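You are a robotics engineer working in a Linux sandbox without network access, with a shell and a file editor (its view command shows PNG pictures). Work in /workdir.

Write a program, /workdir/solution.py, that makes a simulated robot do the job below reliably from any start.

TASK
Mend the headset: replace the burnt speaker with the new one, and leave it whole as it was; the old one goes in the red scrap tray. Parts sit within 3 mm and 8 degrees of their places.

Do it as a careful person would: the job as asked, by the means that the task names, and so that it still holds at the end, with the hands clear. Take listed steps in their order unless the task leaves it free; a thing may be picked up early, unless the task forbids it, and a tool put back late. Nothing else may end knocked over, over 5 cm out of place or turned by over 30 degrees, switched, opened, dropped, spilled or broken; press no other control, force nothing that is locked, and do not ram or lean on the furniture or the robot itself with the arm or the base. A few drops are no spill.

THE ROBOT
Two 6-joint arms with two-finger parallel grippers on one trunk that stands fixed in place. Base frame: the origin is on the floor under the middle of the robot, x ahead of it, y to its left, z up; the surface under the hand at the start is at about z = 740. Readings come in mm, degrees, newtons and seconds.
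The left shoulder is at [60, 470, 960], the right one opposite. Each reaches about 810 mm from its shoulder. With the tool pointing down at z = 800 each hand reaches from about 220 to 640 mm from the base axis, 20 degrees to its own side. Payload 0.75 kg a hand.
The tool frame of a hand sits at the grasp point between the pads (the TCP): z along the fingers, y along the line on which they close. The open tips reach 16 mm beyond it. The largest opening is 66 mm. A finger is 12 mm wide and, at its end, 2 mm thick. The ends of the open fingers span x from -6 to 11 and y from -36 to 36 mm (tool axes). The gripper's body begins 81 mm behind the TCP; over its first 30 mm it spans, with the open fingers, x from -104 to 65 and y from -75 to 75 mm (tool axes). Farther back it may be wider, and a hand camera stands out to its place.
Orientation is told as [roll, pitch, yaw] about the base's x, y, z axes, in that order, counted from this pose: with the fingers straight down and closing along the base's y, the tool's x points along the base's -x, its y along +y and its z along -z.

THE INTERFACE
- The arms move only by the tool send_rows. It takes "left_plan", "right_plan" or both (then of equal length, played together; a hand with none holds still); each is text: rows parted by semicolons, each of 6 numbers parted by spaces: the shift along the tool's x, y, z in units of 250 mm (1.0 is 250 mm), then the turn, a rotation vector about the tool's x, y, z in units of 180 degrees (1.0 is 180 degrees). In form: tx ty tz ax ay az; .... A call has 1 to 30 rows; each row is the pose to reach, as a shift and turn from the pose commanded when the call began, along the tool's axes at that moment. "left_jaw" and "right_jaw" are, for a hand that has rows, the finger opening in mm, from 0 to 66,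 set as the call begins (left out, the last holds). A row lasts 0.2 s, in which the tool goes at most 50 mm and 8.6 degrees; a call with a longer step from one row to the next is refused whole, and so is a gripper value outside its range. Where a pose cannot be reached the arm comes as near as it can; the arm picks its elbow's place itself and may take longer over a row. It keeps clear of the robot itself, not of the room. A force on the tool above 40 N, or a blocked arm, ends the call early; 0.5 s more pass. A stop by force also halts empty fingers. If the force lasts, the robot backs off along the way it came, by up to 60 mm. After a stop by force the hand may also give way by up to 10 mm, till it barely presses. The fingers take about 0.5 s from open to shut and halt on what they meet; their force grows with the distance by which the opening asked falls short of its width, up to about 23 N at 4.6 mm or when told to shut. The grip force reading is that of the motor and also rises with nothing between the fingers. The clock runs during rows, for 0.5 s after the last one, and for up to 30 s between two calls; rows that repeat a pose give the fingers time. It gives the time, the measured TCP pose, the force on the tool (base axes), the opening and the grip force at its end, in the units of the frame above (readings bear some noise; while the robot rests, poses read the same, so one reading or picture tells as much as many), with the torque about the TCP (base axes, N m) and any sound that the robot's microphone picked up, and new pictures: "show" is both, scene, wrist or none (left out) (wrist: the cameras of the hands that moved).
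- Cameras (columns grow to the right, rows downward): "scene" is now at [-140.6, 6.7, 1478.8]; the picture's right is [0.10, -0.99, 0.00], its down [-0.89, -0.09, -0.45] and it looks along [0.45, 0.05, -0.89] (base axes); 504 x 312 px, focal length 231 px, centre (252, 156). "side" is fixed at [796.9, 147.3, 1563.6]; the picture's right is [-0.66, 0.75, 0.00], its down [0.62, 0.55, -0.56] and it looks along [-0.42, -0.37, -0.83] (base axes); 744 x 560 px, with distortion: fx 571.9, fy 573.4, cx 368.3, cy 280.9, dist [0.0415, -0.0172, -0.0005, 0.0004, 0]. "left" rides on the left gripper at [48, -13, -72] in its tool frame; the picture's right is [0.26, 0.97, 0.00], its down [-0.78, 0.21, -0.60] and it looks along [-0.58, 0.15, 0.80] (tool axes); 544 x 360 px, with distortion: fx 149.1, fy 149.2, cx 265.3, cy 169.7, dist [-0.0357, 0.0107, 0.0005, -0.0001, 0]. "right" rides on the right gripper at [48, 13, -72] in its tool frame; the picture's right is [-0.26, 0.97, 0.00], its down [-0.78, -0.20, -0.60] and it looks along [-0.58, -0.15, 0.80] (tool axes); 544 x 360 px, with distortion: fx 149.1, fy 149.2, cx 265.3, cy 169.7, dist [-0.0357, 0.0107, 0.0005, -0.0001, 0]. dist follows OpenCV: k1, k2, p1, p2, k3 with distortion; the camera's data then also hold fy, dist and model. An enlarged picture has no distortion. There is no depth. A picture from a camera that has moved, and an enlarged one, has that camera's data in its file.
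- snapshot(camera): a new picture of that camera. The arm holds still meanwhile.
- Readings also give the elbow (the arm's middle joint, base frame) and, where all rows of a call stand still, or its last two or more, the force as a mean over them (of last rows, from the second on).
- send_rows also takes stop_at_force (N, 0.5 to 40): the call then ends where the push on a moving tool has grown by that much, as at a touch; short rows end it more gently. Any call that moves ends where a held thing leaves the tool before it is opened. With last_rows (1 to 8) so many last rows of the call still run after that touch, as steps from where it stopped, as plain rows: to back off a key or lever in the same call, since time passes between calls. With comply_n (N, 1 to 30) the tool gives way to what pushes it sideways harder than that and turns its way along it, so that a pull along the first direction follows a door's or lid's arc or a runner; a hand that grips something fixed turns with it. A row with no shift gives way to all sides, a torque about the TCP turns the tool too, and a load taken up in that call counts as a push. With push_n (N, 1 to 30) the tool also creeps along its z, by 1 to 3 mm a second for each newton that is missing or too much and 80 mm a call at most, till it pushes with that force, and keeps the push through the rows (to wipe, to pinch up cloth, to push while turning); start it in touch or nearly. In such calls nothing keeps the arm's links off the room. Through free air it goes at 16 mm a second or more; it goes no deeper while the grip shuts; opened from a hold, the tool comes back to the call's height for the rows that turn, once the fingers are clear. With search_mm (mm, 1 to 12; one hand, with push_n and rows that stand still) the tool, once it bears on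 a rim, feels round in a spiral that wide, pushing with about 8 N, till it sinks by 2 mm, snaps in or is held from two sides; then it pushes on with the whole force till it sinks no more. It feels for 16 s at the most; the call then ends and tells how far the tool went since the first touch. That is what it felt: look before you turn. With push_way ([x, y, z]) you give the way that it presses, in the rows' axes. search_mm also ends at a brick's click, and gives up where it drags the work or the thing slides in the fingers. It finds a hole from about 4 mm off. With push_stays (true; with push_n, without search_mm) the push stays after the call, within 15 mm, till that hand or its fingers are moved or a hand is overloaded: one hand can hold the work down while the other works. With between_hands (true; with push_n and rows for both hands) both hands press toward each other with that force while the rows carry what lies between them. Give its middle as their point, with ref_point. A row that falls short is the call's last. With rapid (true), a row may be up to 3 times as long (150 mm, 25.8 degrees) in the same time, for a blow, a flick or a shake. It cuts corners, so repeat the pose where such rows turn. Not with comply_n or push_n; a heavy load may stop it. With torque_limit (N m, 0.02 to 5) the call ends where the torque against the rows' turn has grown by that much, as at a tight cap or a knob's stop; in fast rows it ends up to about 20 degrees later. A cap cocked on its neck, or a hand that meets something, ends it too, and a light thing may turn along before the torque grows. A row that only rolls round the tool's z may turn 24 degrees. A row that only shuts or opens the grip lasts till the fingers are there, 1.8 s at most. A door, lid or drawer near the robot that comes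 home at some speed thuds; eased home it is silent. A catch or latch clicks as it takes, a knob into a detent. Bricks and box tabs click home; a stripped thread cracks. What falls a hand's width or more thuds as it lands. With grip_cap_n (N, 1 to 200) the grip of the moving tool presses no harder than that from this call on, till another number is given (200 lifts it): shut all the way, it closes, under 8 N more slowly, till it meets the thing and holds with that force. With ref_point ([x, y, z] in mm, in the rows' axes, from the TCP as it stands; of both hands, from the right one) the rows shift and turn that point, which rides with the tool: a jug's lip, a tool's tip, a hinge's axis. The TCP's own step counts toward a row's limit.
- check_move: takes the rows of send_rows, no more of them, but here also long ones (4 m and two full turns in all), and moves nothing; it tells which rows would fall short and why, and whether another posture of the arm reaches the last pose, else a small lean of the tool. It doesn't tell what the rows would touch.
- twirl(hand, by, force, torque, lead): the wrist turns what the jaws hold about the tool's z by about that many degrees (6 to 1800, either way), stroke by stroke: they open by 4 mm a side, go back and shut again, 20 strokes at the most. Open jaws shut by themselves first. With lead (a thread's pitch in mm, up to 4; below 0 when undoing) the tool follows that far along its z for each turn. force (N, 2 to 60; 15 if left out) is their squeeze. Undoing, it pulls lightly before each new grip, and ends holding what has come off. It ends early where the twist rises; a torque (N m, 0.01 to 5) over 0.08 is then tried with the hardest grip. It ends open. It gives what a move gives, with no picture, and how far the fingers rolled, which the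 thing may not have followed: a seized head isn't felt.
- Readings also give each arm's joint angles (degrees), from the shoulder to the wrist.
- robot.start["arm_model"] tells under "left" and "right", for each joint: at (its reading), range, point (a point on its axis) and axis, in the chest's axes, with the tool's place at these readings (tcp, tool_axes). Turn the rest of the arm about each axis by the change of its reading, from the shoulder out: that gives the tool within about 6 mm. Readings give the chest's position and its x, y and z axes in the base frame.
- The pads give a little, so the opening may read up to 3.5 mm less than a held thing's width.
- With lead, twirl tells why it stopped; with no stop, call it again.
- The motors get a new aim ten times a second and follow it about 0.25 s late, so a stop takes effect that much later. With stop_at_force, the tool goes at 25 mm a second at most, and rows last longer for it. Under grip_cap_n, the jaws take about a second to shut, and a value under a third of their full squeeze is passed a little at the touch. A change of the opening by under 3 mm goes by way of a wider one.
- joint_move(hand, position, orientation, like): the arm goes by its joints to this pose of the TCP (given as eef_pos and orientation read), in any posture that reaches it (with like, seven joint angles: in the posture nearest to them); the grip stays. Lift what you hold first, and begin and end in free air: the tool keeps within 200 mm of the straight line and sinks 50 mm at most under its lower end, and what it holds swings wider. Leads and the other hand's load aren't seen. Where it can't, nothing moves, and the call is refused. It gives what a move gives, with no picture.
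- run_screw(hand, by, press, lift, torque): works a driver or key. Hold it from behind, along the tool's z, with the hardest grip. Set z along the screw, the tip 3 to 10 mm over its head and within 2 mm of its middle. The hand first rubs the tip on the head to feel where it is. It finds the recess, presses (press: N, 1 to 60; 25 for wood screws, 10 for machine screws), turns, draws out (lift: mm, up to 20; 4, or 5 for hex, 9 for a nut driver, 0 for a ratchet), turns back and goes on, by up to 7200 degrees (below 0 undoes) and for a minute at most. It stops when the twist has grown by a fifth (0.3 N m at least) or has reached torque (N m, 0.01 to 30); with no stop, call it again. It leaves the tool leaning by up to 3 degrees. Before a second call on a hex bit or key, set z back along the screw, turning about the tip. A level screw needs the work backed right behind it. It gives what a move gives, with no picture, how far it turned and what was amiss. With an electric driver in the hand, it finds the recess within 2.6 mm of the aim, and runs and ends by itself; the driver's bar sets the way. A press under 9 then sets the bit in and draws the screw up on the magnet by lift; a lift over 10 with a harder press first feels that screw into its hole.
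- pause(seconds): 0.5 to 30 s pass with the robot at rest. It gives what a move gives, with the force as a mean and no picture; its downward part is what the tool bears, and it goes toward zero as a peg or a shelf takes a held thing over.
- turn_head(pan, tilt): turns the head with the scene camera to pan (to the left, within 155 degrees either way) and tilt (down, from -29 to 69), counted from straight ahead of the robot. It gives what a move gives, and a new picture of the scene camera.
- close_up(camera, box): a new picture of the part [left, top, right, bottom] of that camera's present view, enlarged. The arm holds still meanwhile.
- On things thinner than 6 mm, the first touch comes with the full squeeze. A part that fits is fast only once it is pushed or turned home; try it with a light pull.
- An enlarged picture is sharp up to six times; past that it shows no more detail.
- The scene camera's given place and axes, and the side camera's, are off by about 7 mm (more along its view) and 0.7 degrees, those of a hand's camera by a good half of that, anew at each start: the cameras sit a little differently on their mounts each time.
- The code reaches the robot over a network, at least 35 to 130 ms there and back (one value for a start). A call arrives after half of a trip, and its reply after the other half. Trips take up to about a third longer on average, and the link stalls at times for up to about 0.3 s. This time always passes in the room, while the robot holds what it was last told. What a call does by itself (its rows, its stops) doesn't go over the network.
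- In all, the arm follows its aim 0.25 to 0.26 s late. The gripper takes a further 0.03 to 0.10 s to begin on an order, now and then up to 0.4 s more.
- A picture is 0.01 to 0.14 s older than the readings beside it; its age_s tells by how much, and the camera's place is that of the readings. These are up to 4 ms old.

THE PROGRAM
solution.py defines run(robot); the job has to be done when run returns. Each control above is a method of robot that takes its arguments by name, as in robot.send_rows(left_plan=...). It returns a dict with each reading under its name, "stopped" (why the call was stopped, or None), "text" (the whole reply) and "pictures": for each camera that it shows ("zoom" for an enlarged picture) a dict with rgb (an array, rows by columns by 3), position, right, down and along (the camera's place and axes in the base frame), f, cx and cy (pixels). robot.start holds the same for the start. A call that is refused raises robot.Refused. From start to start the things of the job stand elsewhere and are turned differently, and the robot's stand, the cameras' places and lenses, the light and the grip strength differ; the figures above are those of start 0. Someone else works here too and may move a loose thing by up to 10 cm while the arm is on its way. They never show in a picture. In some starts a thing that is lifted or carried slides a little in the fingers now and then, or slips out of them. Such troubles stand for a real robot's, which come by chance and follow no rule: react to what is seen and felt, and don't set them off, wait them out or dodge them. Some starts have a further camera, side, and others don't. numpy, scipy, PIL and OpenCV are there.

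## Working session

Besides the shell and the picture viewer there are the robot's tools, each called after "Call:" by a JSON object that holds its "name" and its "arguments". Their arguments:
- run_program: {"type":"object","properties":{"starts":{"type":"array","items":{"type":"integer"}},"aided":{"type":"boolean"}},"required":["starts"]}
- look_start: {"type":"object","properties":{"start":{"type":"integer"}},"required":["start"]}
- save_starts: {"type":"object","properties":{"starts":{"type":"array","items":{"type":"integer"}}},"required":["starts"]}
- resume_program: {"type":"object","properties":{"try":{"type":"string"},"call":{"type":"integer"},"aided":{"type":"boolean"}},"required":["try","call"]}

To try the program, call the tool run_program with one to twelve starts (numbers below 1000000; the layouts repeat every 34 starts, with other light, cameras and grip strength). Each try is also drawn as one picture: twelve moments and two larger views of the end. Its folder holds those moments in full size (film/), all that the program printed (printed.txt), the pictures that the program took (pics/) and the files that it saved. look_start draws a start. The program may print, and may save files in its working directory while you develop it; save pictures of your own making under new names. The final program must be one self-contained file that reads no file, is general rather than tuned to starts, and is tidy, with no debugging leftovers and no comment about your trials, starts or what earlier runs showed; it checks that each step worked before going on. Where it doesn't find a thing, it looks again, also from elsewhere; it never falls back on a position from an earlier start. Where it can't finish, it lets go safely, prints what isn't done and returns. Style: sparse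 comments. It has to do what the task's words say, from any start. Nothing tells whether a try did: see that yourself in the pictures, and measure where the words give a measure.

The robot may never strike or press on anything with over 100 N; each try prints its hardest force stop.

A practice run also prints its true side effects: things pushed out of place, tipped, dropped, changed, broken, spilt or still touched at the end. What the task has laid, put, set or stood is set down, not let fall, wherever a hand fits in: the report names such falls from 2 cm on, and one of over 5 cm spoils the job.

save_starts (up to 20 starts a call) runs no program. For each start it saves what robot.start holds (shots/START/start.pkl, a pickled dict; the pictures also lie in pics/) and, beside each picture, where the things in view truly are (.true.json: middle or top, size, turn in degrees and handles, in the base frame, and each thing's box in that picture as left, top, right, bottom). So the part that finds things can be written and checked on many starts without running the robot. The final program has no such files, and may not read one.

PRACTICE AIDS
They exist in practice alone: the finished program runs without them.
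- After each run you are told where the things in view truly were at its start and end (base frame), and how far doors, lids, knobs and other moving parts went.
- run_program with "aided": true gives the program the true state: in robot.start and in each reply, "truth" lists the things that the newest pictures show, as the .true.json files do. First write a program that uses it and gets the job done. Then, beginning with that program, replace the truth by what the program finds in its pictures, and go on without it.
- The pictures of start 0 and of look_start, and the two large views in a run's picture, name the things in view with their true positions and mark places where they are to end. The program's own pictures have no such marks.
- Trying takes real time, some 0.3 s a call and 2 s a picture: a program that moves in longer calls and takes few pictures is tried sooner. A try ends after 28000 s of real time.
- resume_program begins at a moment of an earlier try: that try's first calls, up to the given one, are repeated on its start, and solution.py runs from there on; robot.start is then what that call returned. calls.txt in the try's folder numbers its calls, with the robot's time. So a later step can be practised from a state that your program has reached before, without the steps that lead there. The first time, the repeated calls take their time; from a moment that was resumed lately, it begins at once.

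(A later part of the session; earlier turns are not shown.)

```bash
cd /workdir && sed -n 312,612p src/f_job.py
```

```text
        if not hand.out:
            self.enter(hand, pose.p)
        start, q = hand.pose(), hand.reach(*pose)
        if norm((pose.p - start.p)[:2]) > 10 or norm(rotvec(pose.R @ start.R.T)) > 12:
            count = int(max(norm(pose.p - start.p) / 160, abs(q - hand.q).max() / 70)) + 1
            path = [hand.pose(hand.q + (q - hand.q) * t) for t in np.linspace(0, 1, 6 * count + 1)]
            points = hand_points(hand.gap)
            if self.holding:
                points = np.r_[points, self.holding.rim(self.held)]
            P = np.concatenate([points @ R.T + p * (1, 1, 0) for p, R in path])
            blocks = self.blocks(self.holding)
            near = np.linalg.norm(P[:, None, :2] - blocks[:, :2], axis=-1) < blocks[:, 2] + 10
            z = (np.where(near, blocks[:, 3], BOARD_Z + 19).max(1) - P[:, 2]).max() + 13
            if start.p[2] < z - 3:
                self.rise(hand, [z - start.p[2]])
            for p, R in path[6::6]:
                hand.go(vec(*p[:2], max(z, pose.p[2], min(p[2], z + 25))), R)
                self.check_hold(hand)
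        if norm(hand.pose().p - pose.p) > 3:
            hand.go(*pose)
            self.check_hold(hand)

    def stand_off(self, hand, pose):
        self.travel(hand, Pose(pose.p + STAND_OFF * hand.slant(*pose), pose.R))

    def close_in(self, hand, target, within, judge=lambda: True):
        """Come down on the target from the stand-off till it is met, as long as judge sees and measures it."""
        def miss():
            (p, R), now = target(), hand.pose(hand.landed)
            lead = shifted(self.held, -UP * self.holding.height / 2).p if self.holding else 0 * UP
            return p + (R - now.R) @ lead - now.p, norm(rotvec(R @ now.R.T))
        slant, hand.heard = hand.slant(*target()), ''
        for attempt in range(8):
            step, turn = miss()
            if norm((step + STAND_OFF * slant) * (1, 1, .5)) > 2 or turn > 1:
                hand.go(target().p + STAND_OFF * slant, target().R)
            hand.go(target().p + 11 * slant, target().R)
            if hand.reply['stopped'] and not self.holding:
                raise Lost
            seen = judge()
            if seen and miss()[1] > 2.5 and attempt < 2:
                continue
            if seen:
                for height in (5, 0):
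                    hand.glide(miss()[0] + height * slant)
                seen = judge()
            if seen and norm(miss()[0][:2]) < within * (1 + attempt / 4) or attempt and not seen:
                break
        self.check_hold(hand)
        return seen

    def lower(self, hand, z, step=4, most=4):
        """Go on straight down to that height, or till the hand is held up by most; gives what is left to go."""
        due, led = hand.pose(hand.landed).p[2], 0
        soft = np.clip(norm((hand.pose().p - hand.shoulder())[:2]) / 560, .5, 1)
        while True:
            left, lag = hand.pose().p[2] - z, hand.pose().p[2] - due
            if left < .8 or lag > most * soft or 'snap' in hand.heard:
                break
            drop = max(left / np.ceil(left / step / soft), 1.2)
            lead = 1.15 * (lag + drop) * (lag > 2.2 * soft)
            hand.glide((led - lead) * hand.give() - drop * UP, loaded=lead + led > 0)
            due, led = due - drop, lead
        self.check_hold(hand)
        return left

    def rise(self, hand, heights):
        p, R = hand.pose()
        for height in heights:
            stuck = hand.go(p + height * UP, R, straight=True)[2] < -11
            self.check_hold(hand)
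            if stuck and self.holding and hand.pose().p[2] < p[2] + 10:
                raise Lost

    def work(self, hand, pose, way, limit):
        """Pull (way 1) or push (-1) toward the pose, ever harder, till it is reached or a catch gives."""
        force = 1.
        while force < limit:
            z = hand.pose().p[2]
            if ('pop' if way > 0 else 'snap') in hand.heard or (z - pose.p[2]) * way > -.5:
                break
            miss = hand.go(vec(*pose.p[:2], z + 1.8 * way), pose.R, force=-way * force)
            force = max(0, force - way * miss[2])
            self.check_hold(hand)
        hand.go(vec(*pose.p[:2], hand.pose().p[2]), pose.R, force=0)
        return force < limit or ('pop' if way > 0 else 'snap') in hand.heard

    # ------------------------------------------------------------ taking and putting

    def plan(self, part, goal):
        here, there = (efforts(self.hands, part, pose, self.blocks(part)) for pose in (part.pose, goal))
        for hand, yaw in self.misses[1:]:
            here[self.hands.index(hand)] += 3 * np.exp(-(wrap(YAWS - yaw) / 30) ** 2)
        return choose(self.hands, part, goal, here + askew(part, 180), there)

    def plan_swing(self, part, upset):
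        """A grip with the tips leaning back, from which the upset part can be swung up."""
        here = efforts(self.hands, upset, upset.pose, self.blocks()) + askew(upset, 360)
        leans = np.degrees(np.arcsin(holds(upset)[1][:, :1, 0, 2]))
        there = ((leans + 20).clip(0) / 6) ** 2 + 0 * here
        if part in self.pins:
            there += efforts(self.hands, part, self.slot(part), self.blocks()).min((1, 2), keepdims=True)
        return choose(self.hands, upset, upset.pose, here, there - there.min())

    def measure(self, hand, part, doubt=WIDE):
        """Fit the part where it should be, in a close picture."""
        if part.where == 'rack':
            view = hand.zoom(part.rim(margin=26))
            return self.see_rack(view, doubt) and self.hole_filled(view, part)
        if part.where != 'cup':
            in_hole = part in self.pins and norm((part.pose.p - self.seat(part).p)[:2]) < 5 and self.in_cup(hand, part)
            return in_hole or self.identify(part, hand.zoom(part.rim(margin=12)))
        view = hand.zoom(part.rim(margin=26 if part in self.pins else max(48 - part.radius, 12)))
        if part is self.pad:
            pose, share = fit(PAD_ON_CUP, view, part.pose, doubt * (1, 1, 1, 1, 1, .1))
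            if share > .45:
                self.set_cup(Pose(shifted(pose, -part.seat).p, self.cup.R))
            return share > .45
        seen = self.see_cup(view, doubt)
        if part is self.plate:
            return seen
        if part in self.pins:
            pose, share = fit(PIN[1:2], view, part.pose, (.6, .6, 1.8 if part.tugs else .4, 1, 1, .1))
        else:
            pose, share = fit(part.shape, view, part.pose, (2, 2, 2, 1.5, 1.5, .1))
        if share > .4:
            part.pose = Pose(pose.p, part.pose.R)
        return share > .4 and (seen or part not in self.pins)

    def pick(self, part, plan):
        """Take the part as planned and draw it clear; gives the hand and the part's goal."""
        def over():
            p, R = compose(part.pose, inverse(grip.held))
            return Pose(vec(p[0], p[1], part.block()[3] + 3.5), R)
        for _ in range(5):
            grip, before = plan(), part.pose
            hand = grip.hand
            if hand is None or grip.cost > 150:
                raise Trouble('no hand gets at the %s' % part.name)
            self.approach = hand, bearing(-over().R[:, 0])
            self.stand_off(hand, over())
            if abs(hand.gap - part.opening) > 2:
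                hand.grip(part.opening)
            self.look(hand)
            if not self.measure(hand, part):
                raise Lost
            if norm(part.pose.p - before.p) < 9 and norm(rotvec(part.pose.R @ before.R.T)) < 7:
                break
        if part.radius > 5:
            self.close_in(hand, over, 1.2)
        elif not self.close_in(hand, over, .9, lambda: self.measure(hand, part, NARROW) or self.measure(hand, part)):
            raise Lost
        # The pad is held best with the inner finger down on the screen.
        deeper = 3 * (part is self.pad and norm((part.pose.p - self.cup.p)[:2]) < 10) + (part.lie is not None)
        if self.lower(hand, compose(part.pose, inverse(grip.held)).p[2] - deeper) > 2.5 + deeper:
            raise Lost
        if part in self.pins and self.measure(hand, part, 2 * NARROW):
            if abs(compose(inverse(hand.pose()), part.pose).p - grip.held.p)[0] > 2.2:
                raise Lost
        if part in self.pins:
            # A pin in its hole cannot give way, so the hand must centre itself on it first.
            hand.grip(0, 6)
        hand.grip(0, 25 if part.snaps else 15, 7)
        if not part.width - 4 < hand.gap < part.width + 3:
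            raise Lost
        self.approach, self.misses = None, []
        self.holding, loose = part, part.where == 'loose'
        self.held = compose(inverse(hand.pose()), part.pose)
        caught = part.snaps and norm(part.pose.p - self.seat(part).p) < 7
        if caught or part.where == 'rack':
            p, R = hand.pose()
            # A hard pull cocks the part, so a fresh grip is tried before a harder pull.
            part.tugs += caught
            if not self.work(hand, Pose(p + (20 if caught else 10) * UP, R), 1, np.clip(6 + 3 * part.tugs, 11, 20)):
                hand.go(p + UP, R, straight=True)
                raise Lost
            heights = [5]
        else:
            heights = [8] if loose else [4, 9, 15]
        part.where = 'hand'
        self.rise(hand, heights)
        return hand, grip.goal

    def release(self, hand, part):
        self.holding = None
        hand.grip(part.opening - 3)
        self.rise(hand, [5, part.height / 2 - part.hold + 14])

    def see_held(self, hand, view):
        """Measure how the part sits in the fingers."""
        part, local = self.holding, view.within(hand.pose())
        if part in self.pins:
            # A pin stays midway between the fingers, but it slides and swivels there.
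            local.free = np.ones_like(local.free)
            for hull in FINGER:
                local.cover(on_finger(hull, np.sign(local.p[1]), hand.gap), 1)
            p, R = shifted(self.held, PIN_GRIP * UP)
            x = unit(np.cross((0, 1, 0), R[:, 2]))
            grip = Pose(p * (1, 0, 1), np.c_[x, (0, 1, 0), np.cross(x, (0, 1, 0))])
            local = local.within(grip)
            held, share = fit(HELD_PIN, local, HERE, (.5, .25, 1.2, 1, 7, .1), grain=(.5, 1, .6, 90, 2, 90))
            if share < .85:
                other = fit(HELD_PIN, local, HERE, (2.5, .25, 3, 1, 14, .1), grain=(.8, 1, .8, 90, 3.5, 90))
                held, share = other if other[1] > share + .1 else (held, share)
            held = shifted(compose(grip, held), -PIN_GRIP * UP)
            held = Pose(held.p, swing(R[:, 2], held.R[:, 2]) @ R)
        else:
            turn = 1.5 if part is self.plate else .1
            held, share = fit(part.shape, local, self.held, (1.5, 1, 1.5, 2, 3, turn))
            if share < (.55 if part is self.pad else .75):
                held, share = max((held, share), fit(part.shape, local, self.held, (4, 2, 4, 4, 10, 3 * turn)),
                                  key=lambda result: result[1])
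        if share > .4:
            self.held = held
        self.check_hold(hand)

    def aim(self, hand, goal):
        """The pose of the hand that puts the held part on the goal, upright as far as the arm can."""
        part = self.holding
        R = goal.R if part is self.plate else swing(part.pose.R[:, 2], goal.R[:, 2]) @ part.pose.R
        foot = UP * part.height / 2
        for share in (1, .7, .4, 0):
            turned = rot(share * rotvec(R @ part.pose.R.T)) @ part.pose.R
            pose = compose(Pose(goal.p + (turned - R) @ foot, turned), inverse(self.held))
            if hand.solve(pose.p + (STAND_OFF + part.depth) * hand.slant(*pose), pose.R) is not None:
                break
        return pose

    def set_down(self, hand, goal):
        part = self.holding
        self.travel(hand, compose(Pose(goal.p + 20 * UP, goal.R), inverse(self.held)))
        self.look(hand)
        self.see_held(hand, hand.zoom(part.rim(margin=8)))
        p, R = self.aim(hand, goal)
        hand.heard = ''
        for height in (17, 10):
            hand.go(p + height * hand.slant(p, R), R)
        hand.glide(p + 5 * UP - hand.pose().p)
        self.lower(hand, p[2] - 7)
        hand.glide(.3 * UP)
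        part.pose, part.where = Pose(part.pose.p, goal.R), 'loose'
        self.release(hand, part)
        if not self.measure(hand, part):
            raise Lost

    def ease(self, hand, goal):
        """Turn a held pin about its axis if the arm then reaches the goal better; tells whether it did."""
        p, R = self.aim(hand, goal)
        angles = np.arange(-6, 7) * 10.
        turns = np.array([[rot([0, 0, angle]) for angle in angles]])
        p, R = goal.p + turns @ (p - goal.p), turns @ R
        cost = (strain(hand, p, R) + crowding(self.holding, p, R, self.blocks(self.holding)))[0] + abs(angles) / 20
        if cost.min() < cost[6] - 2:
            self.stand_off(hand, Pose(p[0, cost.argmin()] + 13 * UP, R[0, cost.argmin()]))
        return cost.min() < cost[6] - 2

    def insert(self, hand, goal, where):
        """Put the held part into the cup or the rack; tells whether it went in, and was let go."""
        part, is_pin = self.holding, self.holding in self.pins
        goal_of, see = (self.slot, self.see_rack) if where == 'rack' else (
            self.seat, self.track_cup if part.radius > 30 else self.see_cup)
        catch = part.snaps and where == 'cup'
        clear = UP * (part.depth + 3)

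        def judge(doubt=NARROW):
            """See the part and its goal in one picture."""
            self.check_hold(hand)
            view = hand.zoom(np.r_[part.rim(margin=4), part.rim(goal_of(part), 21 if is_pin else 51 - part.radius)])
            self.see_held(hand, view)
            return any(see(view, d, [(part.shape, part.pose)]) for d in (doubt, WIDE))

        def over():
            p, R = self.aim(hand, goal_of(part))
            return Pose(p + clear, R)

        def off():
            judge()
            return shifted(part.pose, -UP * part.height / 3).p - shifted(goal_of(part), -UP * part.height / 3).p

        def find_goal(*afresh):
            for high in afresh:
                self.look(hand, high)
                if judge(WIDE):
                    return
            raise Trouble('the %s is not to be seen in its place' % where)

        self.stand_off(hand, compose(Pose(goal.p + clear, goal.R), inverse(self.held)))
        find_goal(False, True)
        if where == 'rack' and self.ease(hand, goal_of(part)):
            find_goal(False, True)
        for attempt in range(12 if is_pin else 6 if part is self.plate else 3):
            if attempt:
                self.rise(hand, [part.depth, part.depth + STAND_OFF])
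                judge(2 * NARROW)
            # Later tries aim a little around the place that the pictures give.
            yaw = bearing(-hand.pose().R[:, 0])
            clear[:2] = (part.ahead * heading(yaw) + .5 * attempt ** .5 * heading(yaw + 43 + 137 * attempt))[:2]
            if not self.close_in(hand, over, part.within, judge):
                find_goal(True)
                if not self.close_in(hand, over, part.within, judge):
                    raise Trouble('the %s gets out of sight' % where)
```

```bash
cd /workdir && cat src/c_hand.py
```

```text
# ---------------------------------------------------------------- the arms

JOINTS = [0, 1, 3, 4, 5, 6]
SAG = vec(0, 1.27, .43, 0, .04, .03)
PLAY = vec(.12, .93, .38, .12, .17, .1)
STILL = vec(.04, .05, .1, .12, .12, .15)
STIFFNESS = vec(43, 265, 227, 78, 37, 10.4)
TIP = vec(4.2, 0, 16)
ARM, WRIST = 606., 216.
PICTURE_AGE = .25
AGREED = .55
ARM_DOUBT, BOARD_DOUBT = vec(.3, .3, .5, .5, .5, .5, 1, 1, 1), vec(1.5, .3, .5, .5, .5, .5, 12, 12, 1)
FINGER = [np.array(hull, float) for hull in (
    [(4.9, 0, 0), (-4.9, 0, 0), (4.9, 2, 0), (-4.9, 2, 0), (15, 26, -53), (16, 5, -54), (-25, 5, -56), (-24, 26, -54)],
    [(15, 6, -52), (15, 24, -53), (21, 5, -61), (23, 27, -61), (23, 6, -68), (23, 27, -70), (-28, 5, -59),
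     (-23, 14, -103)],
    [(17, 11, -73), (17, 23, -65), (-23, 11, -72), (24, 5, -93), (7, 39, -93), (-25, 4, -96), (-25, 4, -59)])]


def on_finger(points, side, gap):
    return np.array(points, float) * (1, side, 1) + (0, side * gap / 2, 0)


def finger_edges(gap, camera_y):
    parts = []
    for s in (-1, 1):
        a, b, c, d, e = on_finger([(5.31, 2.91, -2), (8.94, 10.7, -20), (4.88, 0, 0), (-4.85, 0, 0), (-12, 1.9, -20)],
                                  s, gap)
        parts.append(segment(a, b, (1, s, .3), 20))
        if gap / 2 - s * camera_y > 8:
            parts += [segment(c, d, (0, -s, 0), 12)[2:-2], segment(d, e, (0, -s, 0), 20)[2:]]
    return np.concatenate(parts)


class Hand:
    """An arm with soft, sticky joints. Its poses are those of the point between the fingertips."""

    def __init__(self, robot, side):
        self.robot, self.side = robot, side
        start = robot.start
        model = start['arm_model'][side]
        self.zero = np.array(model['at'])[JOINTS]
        self.points = np.array(model['point'])[JOINTS] + start['chest position']
        self.axes = unit(np.array(model['axis'])[JOINTS])
        self.limits = np.array(model['range'])[JOINTS]
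        self.tcp = np.array(model['tcp']) + start['chest position'], orthonormal(np.transpose(model['tool_axes']))
        self.board = HERE
        self.error = np.zeros(9)
        self.cov = np.diag(vec(1.5, 1.5, 2.5, 2.5, 3, 2.5, 10, 10, 6) ** 2)
        # A joint rests at its command plus its sag, less its play in the way it last moved.
        self.sag = SAG
        self.heard, self.out, self.known, self.dropped = '', True, False, False
        self.read(start)
        p, R, _ = self.chain(self.q)
        self.lens = View(start['pictures'][side])
        self.told_places, self.told_axes = [R.T @ (self.lens.p - p)], R.T @ self.lens.R
        self.mount, self.gain = (self.told_places[0] - TIP, self.told_axes), self.lens.gain
        self.command = self.landed = self.q_seen = self.q

    def chain(self, q):
        R, t, axes, points = np.eye(3), np.zeros(3), [], []
        for axis, point, angle in zip(self.axes, self.points, q - self.zero):
            axes.append(R @ axis)
            points.append(R @ point + t)
            turn = rot(axis * angle)
            t, R = t + R @ (point - turn @ point), R @ turn
        p = R @ self.tcp[0] + t
        J = np.r_[np.radians(np.cross(axes, p - np.array(points))).T, np.transpose(axes)]
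        return p, R @ self.tcp[1], J

    def read(self, reply):
        self.reply, self.fresh = reply, True
        self.dropped |= 'left the tool' in (reply.get('stopped') or '')
        self.gap = reply[self.side + '_finger_gap']
        self.heard += ' '.join(line for line in reply.get('text', '').split('\n') if line.startswith('heard'))
        q = np.array(reply[self.side + '_joint angles'])[JOINTS]
        R = Rotation.from_euler('xyz', reply[self.side + '_orientation'], degrees=True).as_matrix() @ DOWN
        self.sense(q, reply[self.side + '_eef_pos'], R)

    def sense(self, q, p, R):
        p0, R0, J = self.chain(q)
        self.q = q + np.linalg.solve(J.T @ J + 1e-3 * np.eye(6), J.T @ np.r_[p - p0, rotvec(R @ R0.T)])

    def pose(self, q=None, error=None):
        error = self.error if error is None else error
        p, R, _ = self.chain((self.q if q is None else q) + error[:6])
        origin, axes = self.board
        return Pose(axes.T @ (p + R @ TIP + error[6:] - origin), axes.T @ R)

    def shoulder(self):
        origin, axes = self.board
        return axes.T @ (self.points[1] - origin)

    def solve(self, p, R):
        """The joint readings at which the fingertips are there, or None."""
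        origin, axes = self.board
        R = axes @ R
        p = axes @ p + origin - self.error[6:] - R @ TIP
        for q in (self.q + self.error[:6], vec(*self.zero[:5], 0)):
            for _ in range(40):
                p0, R0, J = self.chain(q)
                miss = np.r_[p - p0, rotvec(R @ R0.T)]
                if abs(miss).max() < 1e-3:
                    q = wrap(q - self.error[:6])
                    inside = (q > self.limits[:, 0] + 3).all() and (q < self.limits[:, 1] - 3).all()
                    if inside and q[2] > 17 and abs(q[3]) < 100 and q[4] > 10:
                        return q
                    break
                step = np.linalg.solve(J.T @ J + 1e-4 * np.eye(6), J.T @ miss)
                q = q + step * min(1, 15 / abs(step).max())
                q[2] = max(q[2], 13 + self.error[2])
        return None

    def reach(self, p, R):
        """Like solve, but the tool may lean a little toward or away from the shoulder to get there."""
        across = np.cross(unit((p - self.shoulder()) * (1, 1, 0)), UP)
        for lean in (0, 2, -2, 4, -4, 7, -7, 11, -11, 16, -16, 22):
            q = self.solve(p, rot(lean * across) @ R)
            if q is not None:
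                return q
        raise Trouble('the %s arm cannot reach %s' % (self.side, p.round()))

    def drive(self, command):
        p, R, _ = self.chain(command)
        angles = Rotation.from_matrix(R @ DOWN).as_euler('xyz', degrees=True)
        try:
            reply = self.robot.joint_move(hand=self.side, position=p.tolist(), orientation=angles.tolist(),
                                          like=np.insert(command, 2, 0).tolist())
        except self.robot.Refused:
            p0, R0, _ = self.chain(self.command)
            row = np.r_[R0.T @ (p - p0) / 250, rotvec(R0.T @ R) / 180]
            count = int(max(norm(row[:3]) / .1, norm(row[3:]) / .04)) + 1
            if count > 30:
                raise Trouble('the %s arm finds no way' % self.side)
            reply = self.rows(np.outer(np.arange(1, count + 1) / count, row))
        self.read(reply)
        self.command, self.landed = self.q - self.sag if reply['stopped'] else command, self.q

    def rows(self, rows, **options):
        options[self.side + '_plan'] = '; '.join(' '.join('%.6f' % v for v in row) for row in rows)
        return self.robot.send_rows(**options)

    def grip(self, gap, force=None, rows=4):
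        options = {self.side + '_jaw': float(np.clip(gap, 0, 66))}
        if force:
            options['grip_cap_n'] = force
        self.read(self.rows(np.zeros((rows, 6)), **options))
        self.dropped = False

    def go(self, p, R, force=None, straight=False):
        """Move the fingertips there, leading each joint by its lag.

        With a force (on the fingertips, upward) the joints' yield to it is made up for; without, the lag is learnt.
        A straight move first takes up the joints' play.
        """
        q, start = self.reach(p, R), self.q
        way = np.sign(q - start) * (abs(q - start) > STILL)
        lead = way * PLAY - self.sag
        if force:
            J = self.chain(q + self.error[:6])[2]
            lead = lead - J[2] * force * np.degrees(1) ** 2 / 1000 / STIFFNESS
        if straight and abs(start + lead - self.command)[:3].max() > .6:
            self.drive(start + lead - .2 * way * PLAY)
        self.drive(q + lead)
        if force is None and not self.reply['stopped'] and abs(q - start).max() < 8:
            self.sag = self.sag + .15 * (self.q - q).clip(-.5, .5) * (abs(self.q - start) > .2)
        return self.pose().p - p

    def glide(self, step, loaded=False):
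        """Shift the command but keep its turn, since a new turn jolts the fingertips by a millimetre or two."""
        command = self.command
        p, R = self.pose(command).p + step, self.chain(command)[1]
        for _ in range(4):
            _, R0, J = self.chain(command)
            miss = np.r_[self.board.R @ (p - self.pose(command).p), rotvec(R @ R0.T)]
            command = command + np.linalg.solve(J, miss)
        # The shoulder has the most play, which is taken up if it is not leading already.
        way = np.sign(command[1] - self.command[1])
        slack = PLAY[1] - way * (self.command + self.sag - self.landed)[1]
        command[1] += way * slack * (slack > .65 and not loaded)
        self.drive(command)

    def give(self):
        """How far the fingertips are pushed aside for each millimetre that they are pushed up."""
        J = self.board.R.T @ self.chain(self.q + self.error[:6])[2][:3]
        shift = J @ (J[2] / STIFFNESS)
        return shift / shift[2] - UP

    def slant(self, p, R):
        """A way up from this pose along which every joint keeps its direction, and so follows without play."""
        outward, q = unit((p - self.shoulder()) * (1, 1, 0)), self.solve(p, R)
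        J = self.chain((self.q if q is None else q) + self.error[:6])[2]
        up, out = (np.linalg.solve(J, np.r_[self.board.R @ way, 0, 0, 0])[1] for way in (UP, outward))
        return UP + min(.25, .3 * abs(up / out)) * outward + .25 * np.cross(UP, outward)

    def picture(self, box=None):
        """A picture in the frame of the fingertips."""
        if self.fresh:
            time.sleep(PICTURE_AGE)
        if box is None:
            reply = self.robot.snapshot(camera=self.side)
        else:
            reply = self.robot.close_up(camera=self.side, box=[int(round(v)) for v in box])
        view = View(reply['pictures'][self.side]) if box is None else View(reply['pictures']['zoom'], self.gain)
        self.gain = view.gain
        # The camera's told place is a reading of the arm too, once its offset from the noisy others is known.
        R = view.R @ self.told_axes.T
        if self.fresh:
            self.told_places.append(R.T @ (view.p - self.chain(self.q)[0]))
        self.sense(self.q, view.p - R @ np.median(self.told_places, 0), R)
        if self.fresh:
            self.landed, self.fresh = self.q, False
        view.p, view.R = self.mount
        for side in (-1, 1):
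            for hull in FINGER:
                view.cover(on_finger(hull, side, self.gap))
        if box is None:
            view.free[int(.88 * view.size[1]):] = 0
        return view

    def calibrate(self):
        """Find the camera's place from the outline of the fingers."""
        middle = self.lens.at(*self.mount).project(vec(0, 0, -8))
        shots = []
        for gap in (18, 40, 66):
            self.grip(gap)
            shots.append((self.picture(np.r_[middle - (105, 65), middle + (105, 75)]), self.gap))
        p0, R0 = self.mount
        grid = np.stack(np.meshgrid(*[np.arange(-16, 16.1, 1.6)] * 3), -1).reshape(-1, 3)
        score = 0
        for view, gap in shots:
            dark = cv2.GaussianBlur(-np.log(view.rgb.max(2) + 20), (0, 0), 3)
            edges = finger_edges(gap, p0[1])[::2]
            n = view.normals(edges)[1]
            uv = view.project(edges[None, :, 0] - grid[:, None])
            score = score + (sample(dark, uv - 4 * n) - sample(dark, uv + 4 * n)).clip(-1, .6).sum(1)
        x = np.r_[grid[score.argmax()], 0, 0, 0]
        for span in (8, 5, 3, 2):
            pairs = []
            for view, gap in shots:
                edges = finger_edges(gap, p0[1] + x[1])
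                uv, n = view.at(p0 + x[:3], rot(x[3:]) @ R0).normals(edges)
                seen, drop = find_steps(-view.rgb.mean(2), uv, n, span)
                ok = (drop > 12) & (uv > 3).all(1) & (uv < view.size - 4).all(1)
                pairs.append((view, edges[ok, 0], seen[ok], n[ok]))

            def miss(y):
                return np.concatenate([((view.at(p0 + y[:3], rot(y[3:]) @ R0).project(P) - seen) * n).sum(1)
                                       for view, P, seen, n in pairs])
            x, _ = robust_fit(miss, x, 0 * x, np.diag(vec(8, 8, 8, .35, .35, .35) ** -2), span / 4)
        self.mount = p0 + x[:3], rot(x[3:]) @ R0
        return (abs(miss(x)) < .6).sum() > 150

    def in_board(self, view, error=None):
        p, R = self.pose(error=error)
        return view.at(p + R @ self.mount[0], R @ self.mount[1])

    def look(self, blocks, load=None):
        """Take a picture and correct the hand's pose by the board in it; gives the view in the board's frame."""
        view = self.picture()
        if load is not None:
            view.cover(load)
        way = abs(self.q - self.q_seen)
        drift = np.r_[.05 + .1 * np.minimum(way, 1) + .008 * way, [.15 + .02 * way[:3].max()] * 3]
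        self.cov, self.q_seen = self.cov + np.diag(drift ** 2), self.q.copy()

        def place(x):
            return self.in_board(view, x)

        def share(x, H, agree):
            return agree / max(len(board_edges(place(x), blocks)), 30 if self.known else 150)
        found = fit_board(place, blocks, self.error, self.error, np.linalg.inv(self.cov), (7, 4, 2.5, 2))
        # If little agrees, the arm may be farther off than thought, or the board may have moved.
        for doubt, least in ((ARM_DOUBT, 20), (BOARD_DOUBT, 55)):
            if share(*found) < .78 or not self.known:
                other = search_board(place, blocks, self.error, self.cov + np.diag(doubt ** 2))
                if other[2] > max(1.15 * found[2], least) and share(*other) > .7:
                    found = other
        self.agree = share(*found)
        if self.agree > AGREED:
            self.error, self.cov, self.known = found[0], np.linalg.inv(found[1]), True
        return place(self.error)

    def zoom(self, P):
        """An enlarged picture of these points, in the board's frame."""
        return self.in_board(self.picture(self.in_board(self.lens).box(P)))
```

```bash
cd /workdir && cat devrun.py stub.py exp_pad.py; cat snd3.py; cat ev.py; cat ls.sh
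```

```text
"""Instrumented run of src/* (logs to dev.txt, views to views.pkl)."""
from dev import *
import cv2,time,traceback,functools
STATE=dict(job=None,C=None,depth=0,n=0,t=0)
def truth(reply):
    if 'truth' in reply and STATE['C'] is not None:
        STATE['T']=[(t['name'],np.array(t['centre'])-STATE['C'],t.get('tilt'),t.get('yaw')) for t in reply['truth'] if 'centre' in t]
KEY={'ear pad':'ear pad','dust screen':'screen','pin':'pin','plate':'plate','gasket':'gasket','burnt speaker':'burnt','new speaker':'new speaker'}
def tstr(part):
    c=[t for t in STATE.get('T',()) if KEY[part.name] in t[0]]
    if not c: return ''
    t=min(c,key=lambda t:S.norm(t[1]-part.pose.p)); return ' TRUE %s t%s y%s'%(F(t[1],0),t[2],t[3])
def L(*a): log('%6.1f'%STATE['t']+' '*STATE['depth'],*a)
class Robot:
    def __init__(s,r): s.r=r; s.Refused=r.Refused; s.start=r.start
    def __getattr__(s,n):
        f=getattr(s.r,n)
        def g(**k):
            STATE['n']+=1
            if STATE['n']>STATE.get('cap',1700): raise RuntimeError('call cap')
            try: r=f(**k)
            except s.Refused as e: L('REFUSED',n,e); raise
            STATE['t']=r.get('time',STATE['t'])
            if n in('snapshot','close_up','turn_head'): truth(r)
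            extra=' | '.join(l for l in r['text'].split('\n') if l.startswith('heard'))
            if r.get('stopped') or extra: L('!!',r.get('stopped') or '',extra)
            return r
        return g
def store(tag,view,h=None):
    v=S.copy.copy(view); v.rgb=cv2.imencode('.jpg',np.round(v.rgb/v.gain).clip(0,255).astype(np.uint8),[1,95,cv2.IMWRITE_JPEG_SAMPLING_FACTOR,cv2.IMWRITE_JPEG_SAMPLING_FACTOR_444])[1]
    v.free=np.packbits(v.free>.5,axis=1); v.packed=True; v.blurred={}
    d=dict(tag=tag,view=v,truth=STATE.get('T'),fits=[],time=STATE['t'])
    if h is not None: d.update(pose=h.pose(),q=h.q.copy(),gap=h.gap,side=h.side,error=h.error.copy(),mount=h.mount)
    flush(); STATE['pending']=d; STATE['k']=STATE.get('k',-1)+1; STATE['view']=view
def flush():
    d=STATE.pop('pending',None)
    if d:
        with open('views.pkl','ab') as f: pickle.dump(d,f)
def wrapm(cls,name,after=None,before=None):
    f=getattr(cls,name)
    @functools.wraps(f)
    def g(self,*a,**k):
        if before: before(self,*a,**k); STATE['depth']+=1
        try: r=f(self,*a,**k)
        except Exception as e:
            if before: L('raised',type(e).__name__,e)
            raise
        finally:
            if before: STATE['depth']-=1
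        if after: after(self,r,*a,**k)
        return r
    setattr(cls,name,g)
def shape_name(sh):
    for n in('PAD','PAD_ON_CUP','SCREEN','GASKET','SPEAKER','PIN','HELD_PIN','LYING_PIN','FLIPPED_PIN','PLATE','CUP','CRADLE','RACK_TOP'):
        full=getattr(S,n)
        if sh is full: return n
        for i,pc in enumerate(full):
            if pc is sh[0]: return n+('' if len(sh)==len(full) else '[%d:%d]'%(i,i+len(sh)))
    return 'RACK_TOP'
def instrument():
    H,J=S.Hand,S.Job
    wrapm(H,'go',lambda h,r,p,R,force=None,straight=False:L(h.side[0],'go',F(p),'miss',F(r),'' if force is None else 'f%.1f'%force,'F%s'%F(h.reply[h.side+'_contact_force'],0) if force else ''))
    dr=H.drive; go=H.go
    def drive(h,c):
        q0,c0,t0=h.q.copy(),h.command.copy(),STATE['t']; dr(h,c)
        with open('moves.pkl','ab') as f: pickle.dump(dict(side=h.side,q0=q0,c0=c0,c=c,q=h.q.copy(),t0=t0,t=STATE['t'],go=STATE.get('go'),sag=h.sag,J=h.chain(h.q)[2],F=h.reply[h.side+'_contact_force'],gap=h.gap),f)
    def go2(h,p,R,force=None,straight=False):
        STATE['go']=(h.solve(p,R),force,straight); return go(h,p,R,force,straight)
    H.drive=drive; H.go=go2
    gl=H.glide
    def glide(h,step,loaded=False):
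        p=h.pose(h.landed).p; STATE['go']=(h.q,'glide',0); gl(h,step,loaded); L(h.side[0],'glide',F(step),'miss',F(h.pose().p-p-step),'at',F(h.pose().p),'LOADED' if loaded else '')
    H.glide=glide
    wrapm(J,'hole_filled',lambda j,r,*a:L('hole filled',r))
    wrapm(H,'grip',lambda h,r,gap,*a:L('grip',gap,'->',h.gap))
    wrapm(H,'calibrate',lambda h,r:L('calib',r,F(h.mount[0])))
    def lk(h,v): store('look',v,h); L('look #%d'%STATE['k'],'%.2f'%h.agree,'jump',F(h.pose().p-STATE['p0']))
    f=H.look
    def look(h,*a): STATE['p0']=h.pose().p; v=f(h,*a); lk(h,v); return v
    H.look=look
    wrapm(H,'zoom',lambda h,v,P:(store('zoom',v,h),L('zoom #%d'%STATE['k'],'call',STATE['n'])))
    wrapm(J,'head_zoom',lambda j,v,P:(store('head',v),L('headzoom #%d'%STATE['k'])))
    fit=S.fit; search=S.search
    def fit2(shape,view,pose,doubt,front=(),**k):
        r=fit(shape,view,pose,doubt,front,**k)
        if not STATE.get('quiet'):
            v=STATE['view']; T=S.compose(S.Pose(v.p,v.R),S.inverse(S.Pose(view.p,view.R))); P=S.compose(T,r[0])
            L('  fit',shape_name(shape),PS(P),'d',F(r[0].p-pose.p),'q%.2f'%r[1])
            if 'pending' in STATE: STATE['pending']['fits'].append((shape_name(shape),P,r[1],S.compose(T,pose)))
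        return r
    def search2(*a):
        STATE['quiet']=1; r=search(*a); STATE['quiet']=0; L('  search',' '.join('%s%.2f'%(F(p.p,0),q) for p,q in sorted(r,key=lambda r:-r[1])[:4])); return r
    S.fit=fit2; S.search=search2
    ft=S.find_tray
    def ft2(*a):
        r=ft(*a); L('  tray',r[0] is not None and F(r[0]),'%.2f'%r[1],[F(t[1],0) for t in STATE.get('T',()) if 'tray' in t[0]]); return r
    S.find_tray=ft2
    def planned(j,g,part,goal):
        if g.hand:
            p,R=S.compose(part.pose,S.inverse(g.held)); STATE.get('mute') or L('plan',g.hand.side,'cost %.1f yaw %.0f lean %.0f'%(g.cost,S.bearing(-R[:,0]),np.degrees(np.arcsin(-R[2,0]))),'off',F(p-part.pose.p),'goal',F(goal.p))
    wrapm(J,'plan',planned)
    wrapm(J,'plan_swing',lambda j,g,part,u:planned(j,g,u,u.pose))
    wrapm(J,'right',before=lambda j,p:(L('RIGHT',PS(p.upset.pose)+tstr(p.upset)),STATE.update(mute=1)))
    wrapm(J,'topple',before=lambda j,p:L('TOPPLE'))
    wrapm(J,'swing_up',lambda j,r,h:L('swung'),before=lambda j,h:L('SWING'))
    wrapm(J,'in_hole',lambda j,r,h,v,p:L('standing',r,p.where))
    wrapm(J,'hunt',lambda j,p,*a:L('hunt',p and (shape_name(p.shape),PS(p.pose)+tstr(p))))
    mt=J.match
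    def match(j,p,v,near):
        STATE['quiet']=1; r=mt(j,p,v,near); STATE['quiet']=0; L('  match',shape_name(p.shape),PS(r[1]),'q%.2f'%r[0])
        if 'pending' in STATE: STATE['pending']['fits'].append((shape_name(p.shape),r[1],r[0],near))
        return r
    J.match=match
    wrapm(J,'park',before=lambda j:j.holding and L('PARK')); wrapm(J,'ease',lambda j,r,*a:r and L('EASED'))
    for n in('pick','locate','press'): wrapm(J,n,before=lambda j,*a,n=n:(STATE.update(mute=0),L(n.upper(),[x.name for x in a if isinstance(x,S.Part)])))
    wrapm(J,'let_go',before=lambda j:L('LET GO'))
    wrapm(J,'carry',before=lambda j,p,*a:L('=== CARRY',p.name,'call',STATE['n']))
    for n in('set_down','insert','close_in','inspect','clear_cup'): wrapm(J,n,before=lambda j,*a,n=n:L(n.upper()))
    wrapm(J,'work',lambda j,r,*a:L('work ->',r),lambda j,h,pose,way,lim:L('work',way,lim))
    wrapm(J,'lower',lambda j,r,*a:L('lowered, short %.1f'%r))
    wrapm(J,'measure',lambda j,r,h,p,*a:L('measure',r,PS(p.pose)+tstr(p)))
    wrapm(J,'see_held',lambda j,r,h,v:L('held',F(j.held.p),'up %.0f'%S.bearing(-j.held.R[[2,0],2]),PS(j.holding.pose)+tstr(j.holding)))
    wrapm(J,'seated',lambda j,r,h,p,*a:L('SEATED',r,PS(p.pose)+tstr(p),'cup',PS(j.cup),'perch',F(j.perch)))
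def main(robot,body=None):
    for t in robot.start.get('truth',()):
        if t['name']=='black ear pad' and STATE['C'] is None: STATE['C']=np.array(t['centre'])*[1,1,0]
    instrument(); t0=time.time()
    try: (body or S.run)(Robot(robot))
    except Exception: log(traceback.format_exc()); print(traceback.format_exc()[-600:])
    flush(); log('END real %.0f s, calls %d'%(time.time()-t0,STATE['n']))
def inject(job,rng,wanted,span=(1,14)):
    """Let each wanted part slip once, some moves after it was lifted."""
    H=S.Hand; dr=H.drive; left={}
    def drive(h,c):
        dr(h,c); p=job.holding
        if p is not None and p.where=='hand' and wanted(p):
            left.setdefault(p,rng.integers(*span)); left[p]-=1
            if left[p]==0:
                L('INJECT',p.name,PS(S.compose(h.pose(),job.held)))
                h.read(h.rows(np.zeros((4,6)),**{h.side+'_jaw':min(66,p.width+8)})); h.read(h.rows(np.zeros((4,6)),**{h.side+'_jaw':0}))
    H.drive=drive
    return left
import sys; sys.path.insert(0,'/workdir')
import devrun
def run(robot): devrun.main(robot)
import sys; sys.path.insert(0,'/workdir')
import devrun, numpy as np
from devrun import S, L, F
def last(h):
    w=[x for x in h.heard.replace(',',' ').replace('heard:',' ').split() if x in('snap','pop')]
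    return w[-1] if w else None
def body(robot):
    job=S.Job(robot); devrun.STATE['cap']=520
    job.survey()
    for cycle in range(2):
        job.pad.tugs=job.screen.tugs=0
        job.lay_aside(job.pad); job.lay_aside(job.screen); job.put_back(job.screen); job.put_back(job.pad)
        h=[h for h in job.hands if h.out][0]
        if last(h)!='snap':
            for p in (job.screen,job.pad): job.press(h,p)
            job.seated(h,job.pad)
    job.let_go()
def run(robot): devrun.main(robot,body)
import sys,glob,re
for f in sorted(glob.glob('runs/%s_start*/dev.txt'%sys.argv[1])):
    T=open(f).read().split('\n'); out=[]
    for i,l in enumerate(T):
        if 'CARRY' in l: out.append('\n   '+l.split('CARRY')[1].split(' call')[0][-3:]+':')
        if 'PRESS' in l: out.append('PRESS'+l.split()[-1][:3])
        for k in('INSERT','raised'):
            if k in l: out.append(k[:3])
        if 'heard' in l:
            nx=T[i+1].split(); w=l.split('heard:')[1].strip().replace('snap','S').replace('pop','P')
            d=re.search(r' f([-\d.]+)',T[i+1]); z=re.search(r'at \[.* ([\d.]+)\]',T[i+1])
            out.append(w+'('+(' '.join(nx[1:3]) if nx[1] in('grip','WAITED') else nx[2] if len(nx)>2 else '')+(' f'+d.group(1) if d else '')+(' z'+z.group(1) if z else '')+')')
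        if 'SEATED' in l:
            m=re.search(r'TRUE (\[.*?\] t\d+)',l); out.append(m.group(1) if m else '')
        if 'RESULT' in l: out.append('=> '+l.split('RESULT ')[1])
    print(f.split('/')[1].replace('_start',':'),' '.join(out))
"""ev.py RUN [starts]: compact events"""
import sys,glob,re
for d in sorted(glob.glob('/workdir/runs/%s_*'%sys.argv[1]),key=lambda d:int(d.split('start')[1])):
    if sys.argv[2:] and d.split('start')[1] not in sys.argv[2:]: continue
    out=[];cur=None;pops=0
    for n,l in enumerate(open(d+'/dev.txt'),1):
        if 'CARRY' in l: cur=[re.sub('ear |dust |speaker','',l.split('CARRY')[1].split('call')[0]).strip()+'@%d'%n]; out.append(cur); k=0; continue
        if cur is None: continue
        e=None
        if 'heard' in l:
            e=','.join(re.findall(r'heard: (\w+)',l))
            if e in('pop','snap'): e=None; cur[0]+='*'
        if 'left the tool' in l or 'held thing' in l: e='SLIP'
        elif 'passed its limit' in l: e='FORCE'
        elif '!!' in l and 'heard' not in l: e='stop'
        elif 'raised' in l and not cur[-1].startswith(l.split()[2][:4]): e=l.split()[2][:4]
        elif 'SEATED False' in l: e='unseated'
        elif 'PRESS' in l: e='press'; k=-99
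        elif 'LOCATE' in l: e='locate'
        elif 'REFUSED' in l: e='refused'
        elif 'INSERT' in l: k=0
        elif 'PICK' in l: k=-99
        elif 'CLOSE_IN' in l:
            k+=1
            if k>1: e='again'
        elif 'INSPECT' in l: e='inspect'
        elif 'INJECT' in l: e='INJ'
        elif 'RIGHT' in l: e='right'
        elif 'TOPPLE' in l: e='topple'
        elif 'SWING' in l: e='swing'
        elif 'EASED' in l: e='eased'
        elif 'work -> False' in l: e='nogive'
        if e: cur.append('%s:%d'%(e,n))
    print('##',d.split('_')[-1],' '.join(c[0] + ('('+' '.join(c[1:14])+(' ..' if len(c)>14 else '')+')' if len(c)>1 else '') for c in out if len(c)>1 or (c[0].startswith(('pin','pad','screen')) and '*' not in c[0])))
#!/bin/bash
# ls.sh RUN from to [grep -v pattern]
sed -n "$2,$3p" runs/$1/dev.txt | grep -v -E "${4:-ZZZ}" | sed -E 's/ +/ /g; s/ call [0-9]+//; s/ d \[[^]]*\]//' | cut -c1-125
```

```bash
cd /workdir && cat src/*.py > solution.py && python3 snd3.py 052 | grep -E "^052|pad|een" | cut -c1-220; ls runs | tail -20; ls runs/052_start222
```

```text
052:204 
   pad: P(grip 0) S(grip 0) P(go) 
   een: P(go f-2.0) 
   een: INS S(go f1.0) [1 1 780] t1 
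   pad: INS PRESSpad S(go f9.9) P(go) [1 1 782] t1
052:205 
   pad: P(grip 0) S(grip 0) P(go f0.0) S(heard:) P(go) 
   een: P(go f-9.4) 
   een: INS S(glide z775.6) [1 1 779] t1 
   pad: INS S(glide z783.7) [1 1 782] t1
052:209 
   pad: P(go f-6.1) 
   een: P(go f-7.4) 
   een: INS S(glide z777.7) [1 2 779] t0 
   pad: INS S(glide z786.1) P(grip 29) [1 2 782] t1
052:215 
   pad: P(go f-2.5) 
   een: P(go f-7.5) 
   een: INS S(glide z777.4) [1 2 779] t1 
   pad: INS S(glide z785.3) [2 2 782] t1
052:216 
   pad: P(go f-6.4) 
   een: P(go f-6.4) 
   een: INS S(glide z777.3) [0 1 779] t1 
   pad: INS S(glide z785.8) [1 1 782] t1
052:220 
   pad: P(grip 0) S(grip 0) P(go) 
   een: P(go f-2.1) 
   een: INS S(glide z778.8) [1 1 779] t1 
   pad: INS S(glide z784.8) P(grip 29) [1 1 782] t1
052:222 
   pad: P(grip 0) S(grip 0) P(go) 
   een: P(go f-4.4) 
   een: INS S(glide z777.6) [1 1 779] t1 
   pad: INS PRESSpad S(go f23.3) P(go f0.0) [2 -1 784] t1
052:227 
   pad: P(go f-6.3) 
   een: P(go f-6.0) 
   een: INS S(glide z778.8) [1 1 779] t1 
   pad: INS S(glide z785.4) P(grip 29) [1 1 782] t1
052:230 
   pad: P(grip 0) S(grip 0) P(go) 
   een: P(go f-5.9) 
   een: INS S(glide z778.0) [0 2 779] t1 
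   pad: INS S(glide z785.5) P(grip 29) [0 1 782] t1
052:231 
   pad: P(go f-9.7) 
   een: P(go f-4.8) 
   een: INS S(glide z777.8) [1 2 779] t0 
   pad: INS S(glide z786.1) P(grip 29) [1 2 782] t0
052:235 
   pad: P(go f-5.9) 
   een: P(go f-3.5) 
   een: INS S(go f1.0) [1 1 779] t0 
   pad: INS S(glide z785.6) P(grip 29) [1 1 782] t1
052:236 
   pad: P(grip 0) S(grip 0) P(go) 
   een: P(go f-8.4) 
   een: INS S(glide z776.9) [1 1 779] t1 
   pad: INS S(glide z785.8) P(grip 29) [1 1 782] t1
052_start216
052_start220
052_start222
052_start227
052_start230
052_start231
052_start235
052_start236
053_start205
053_start209
053_start220
053_start227
053_start230
053_start231
054_start209
054_start220
054_start227
054_start230
054_start235
054_start236
calls.txt
dev.txt
film
film.png
moves.pkl
pics
printed.txt
solution.py
views.pkl
```

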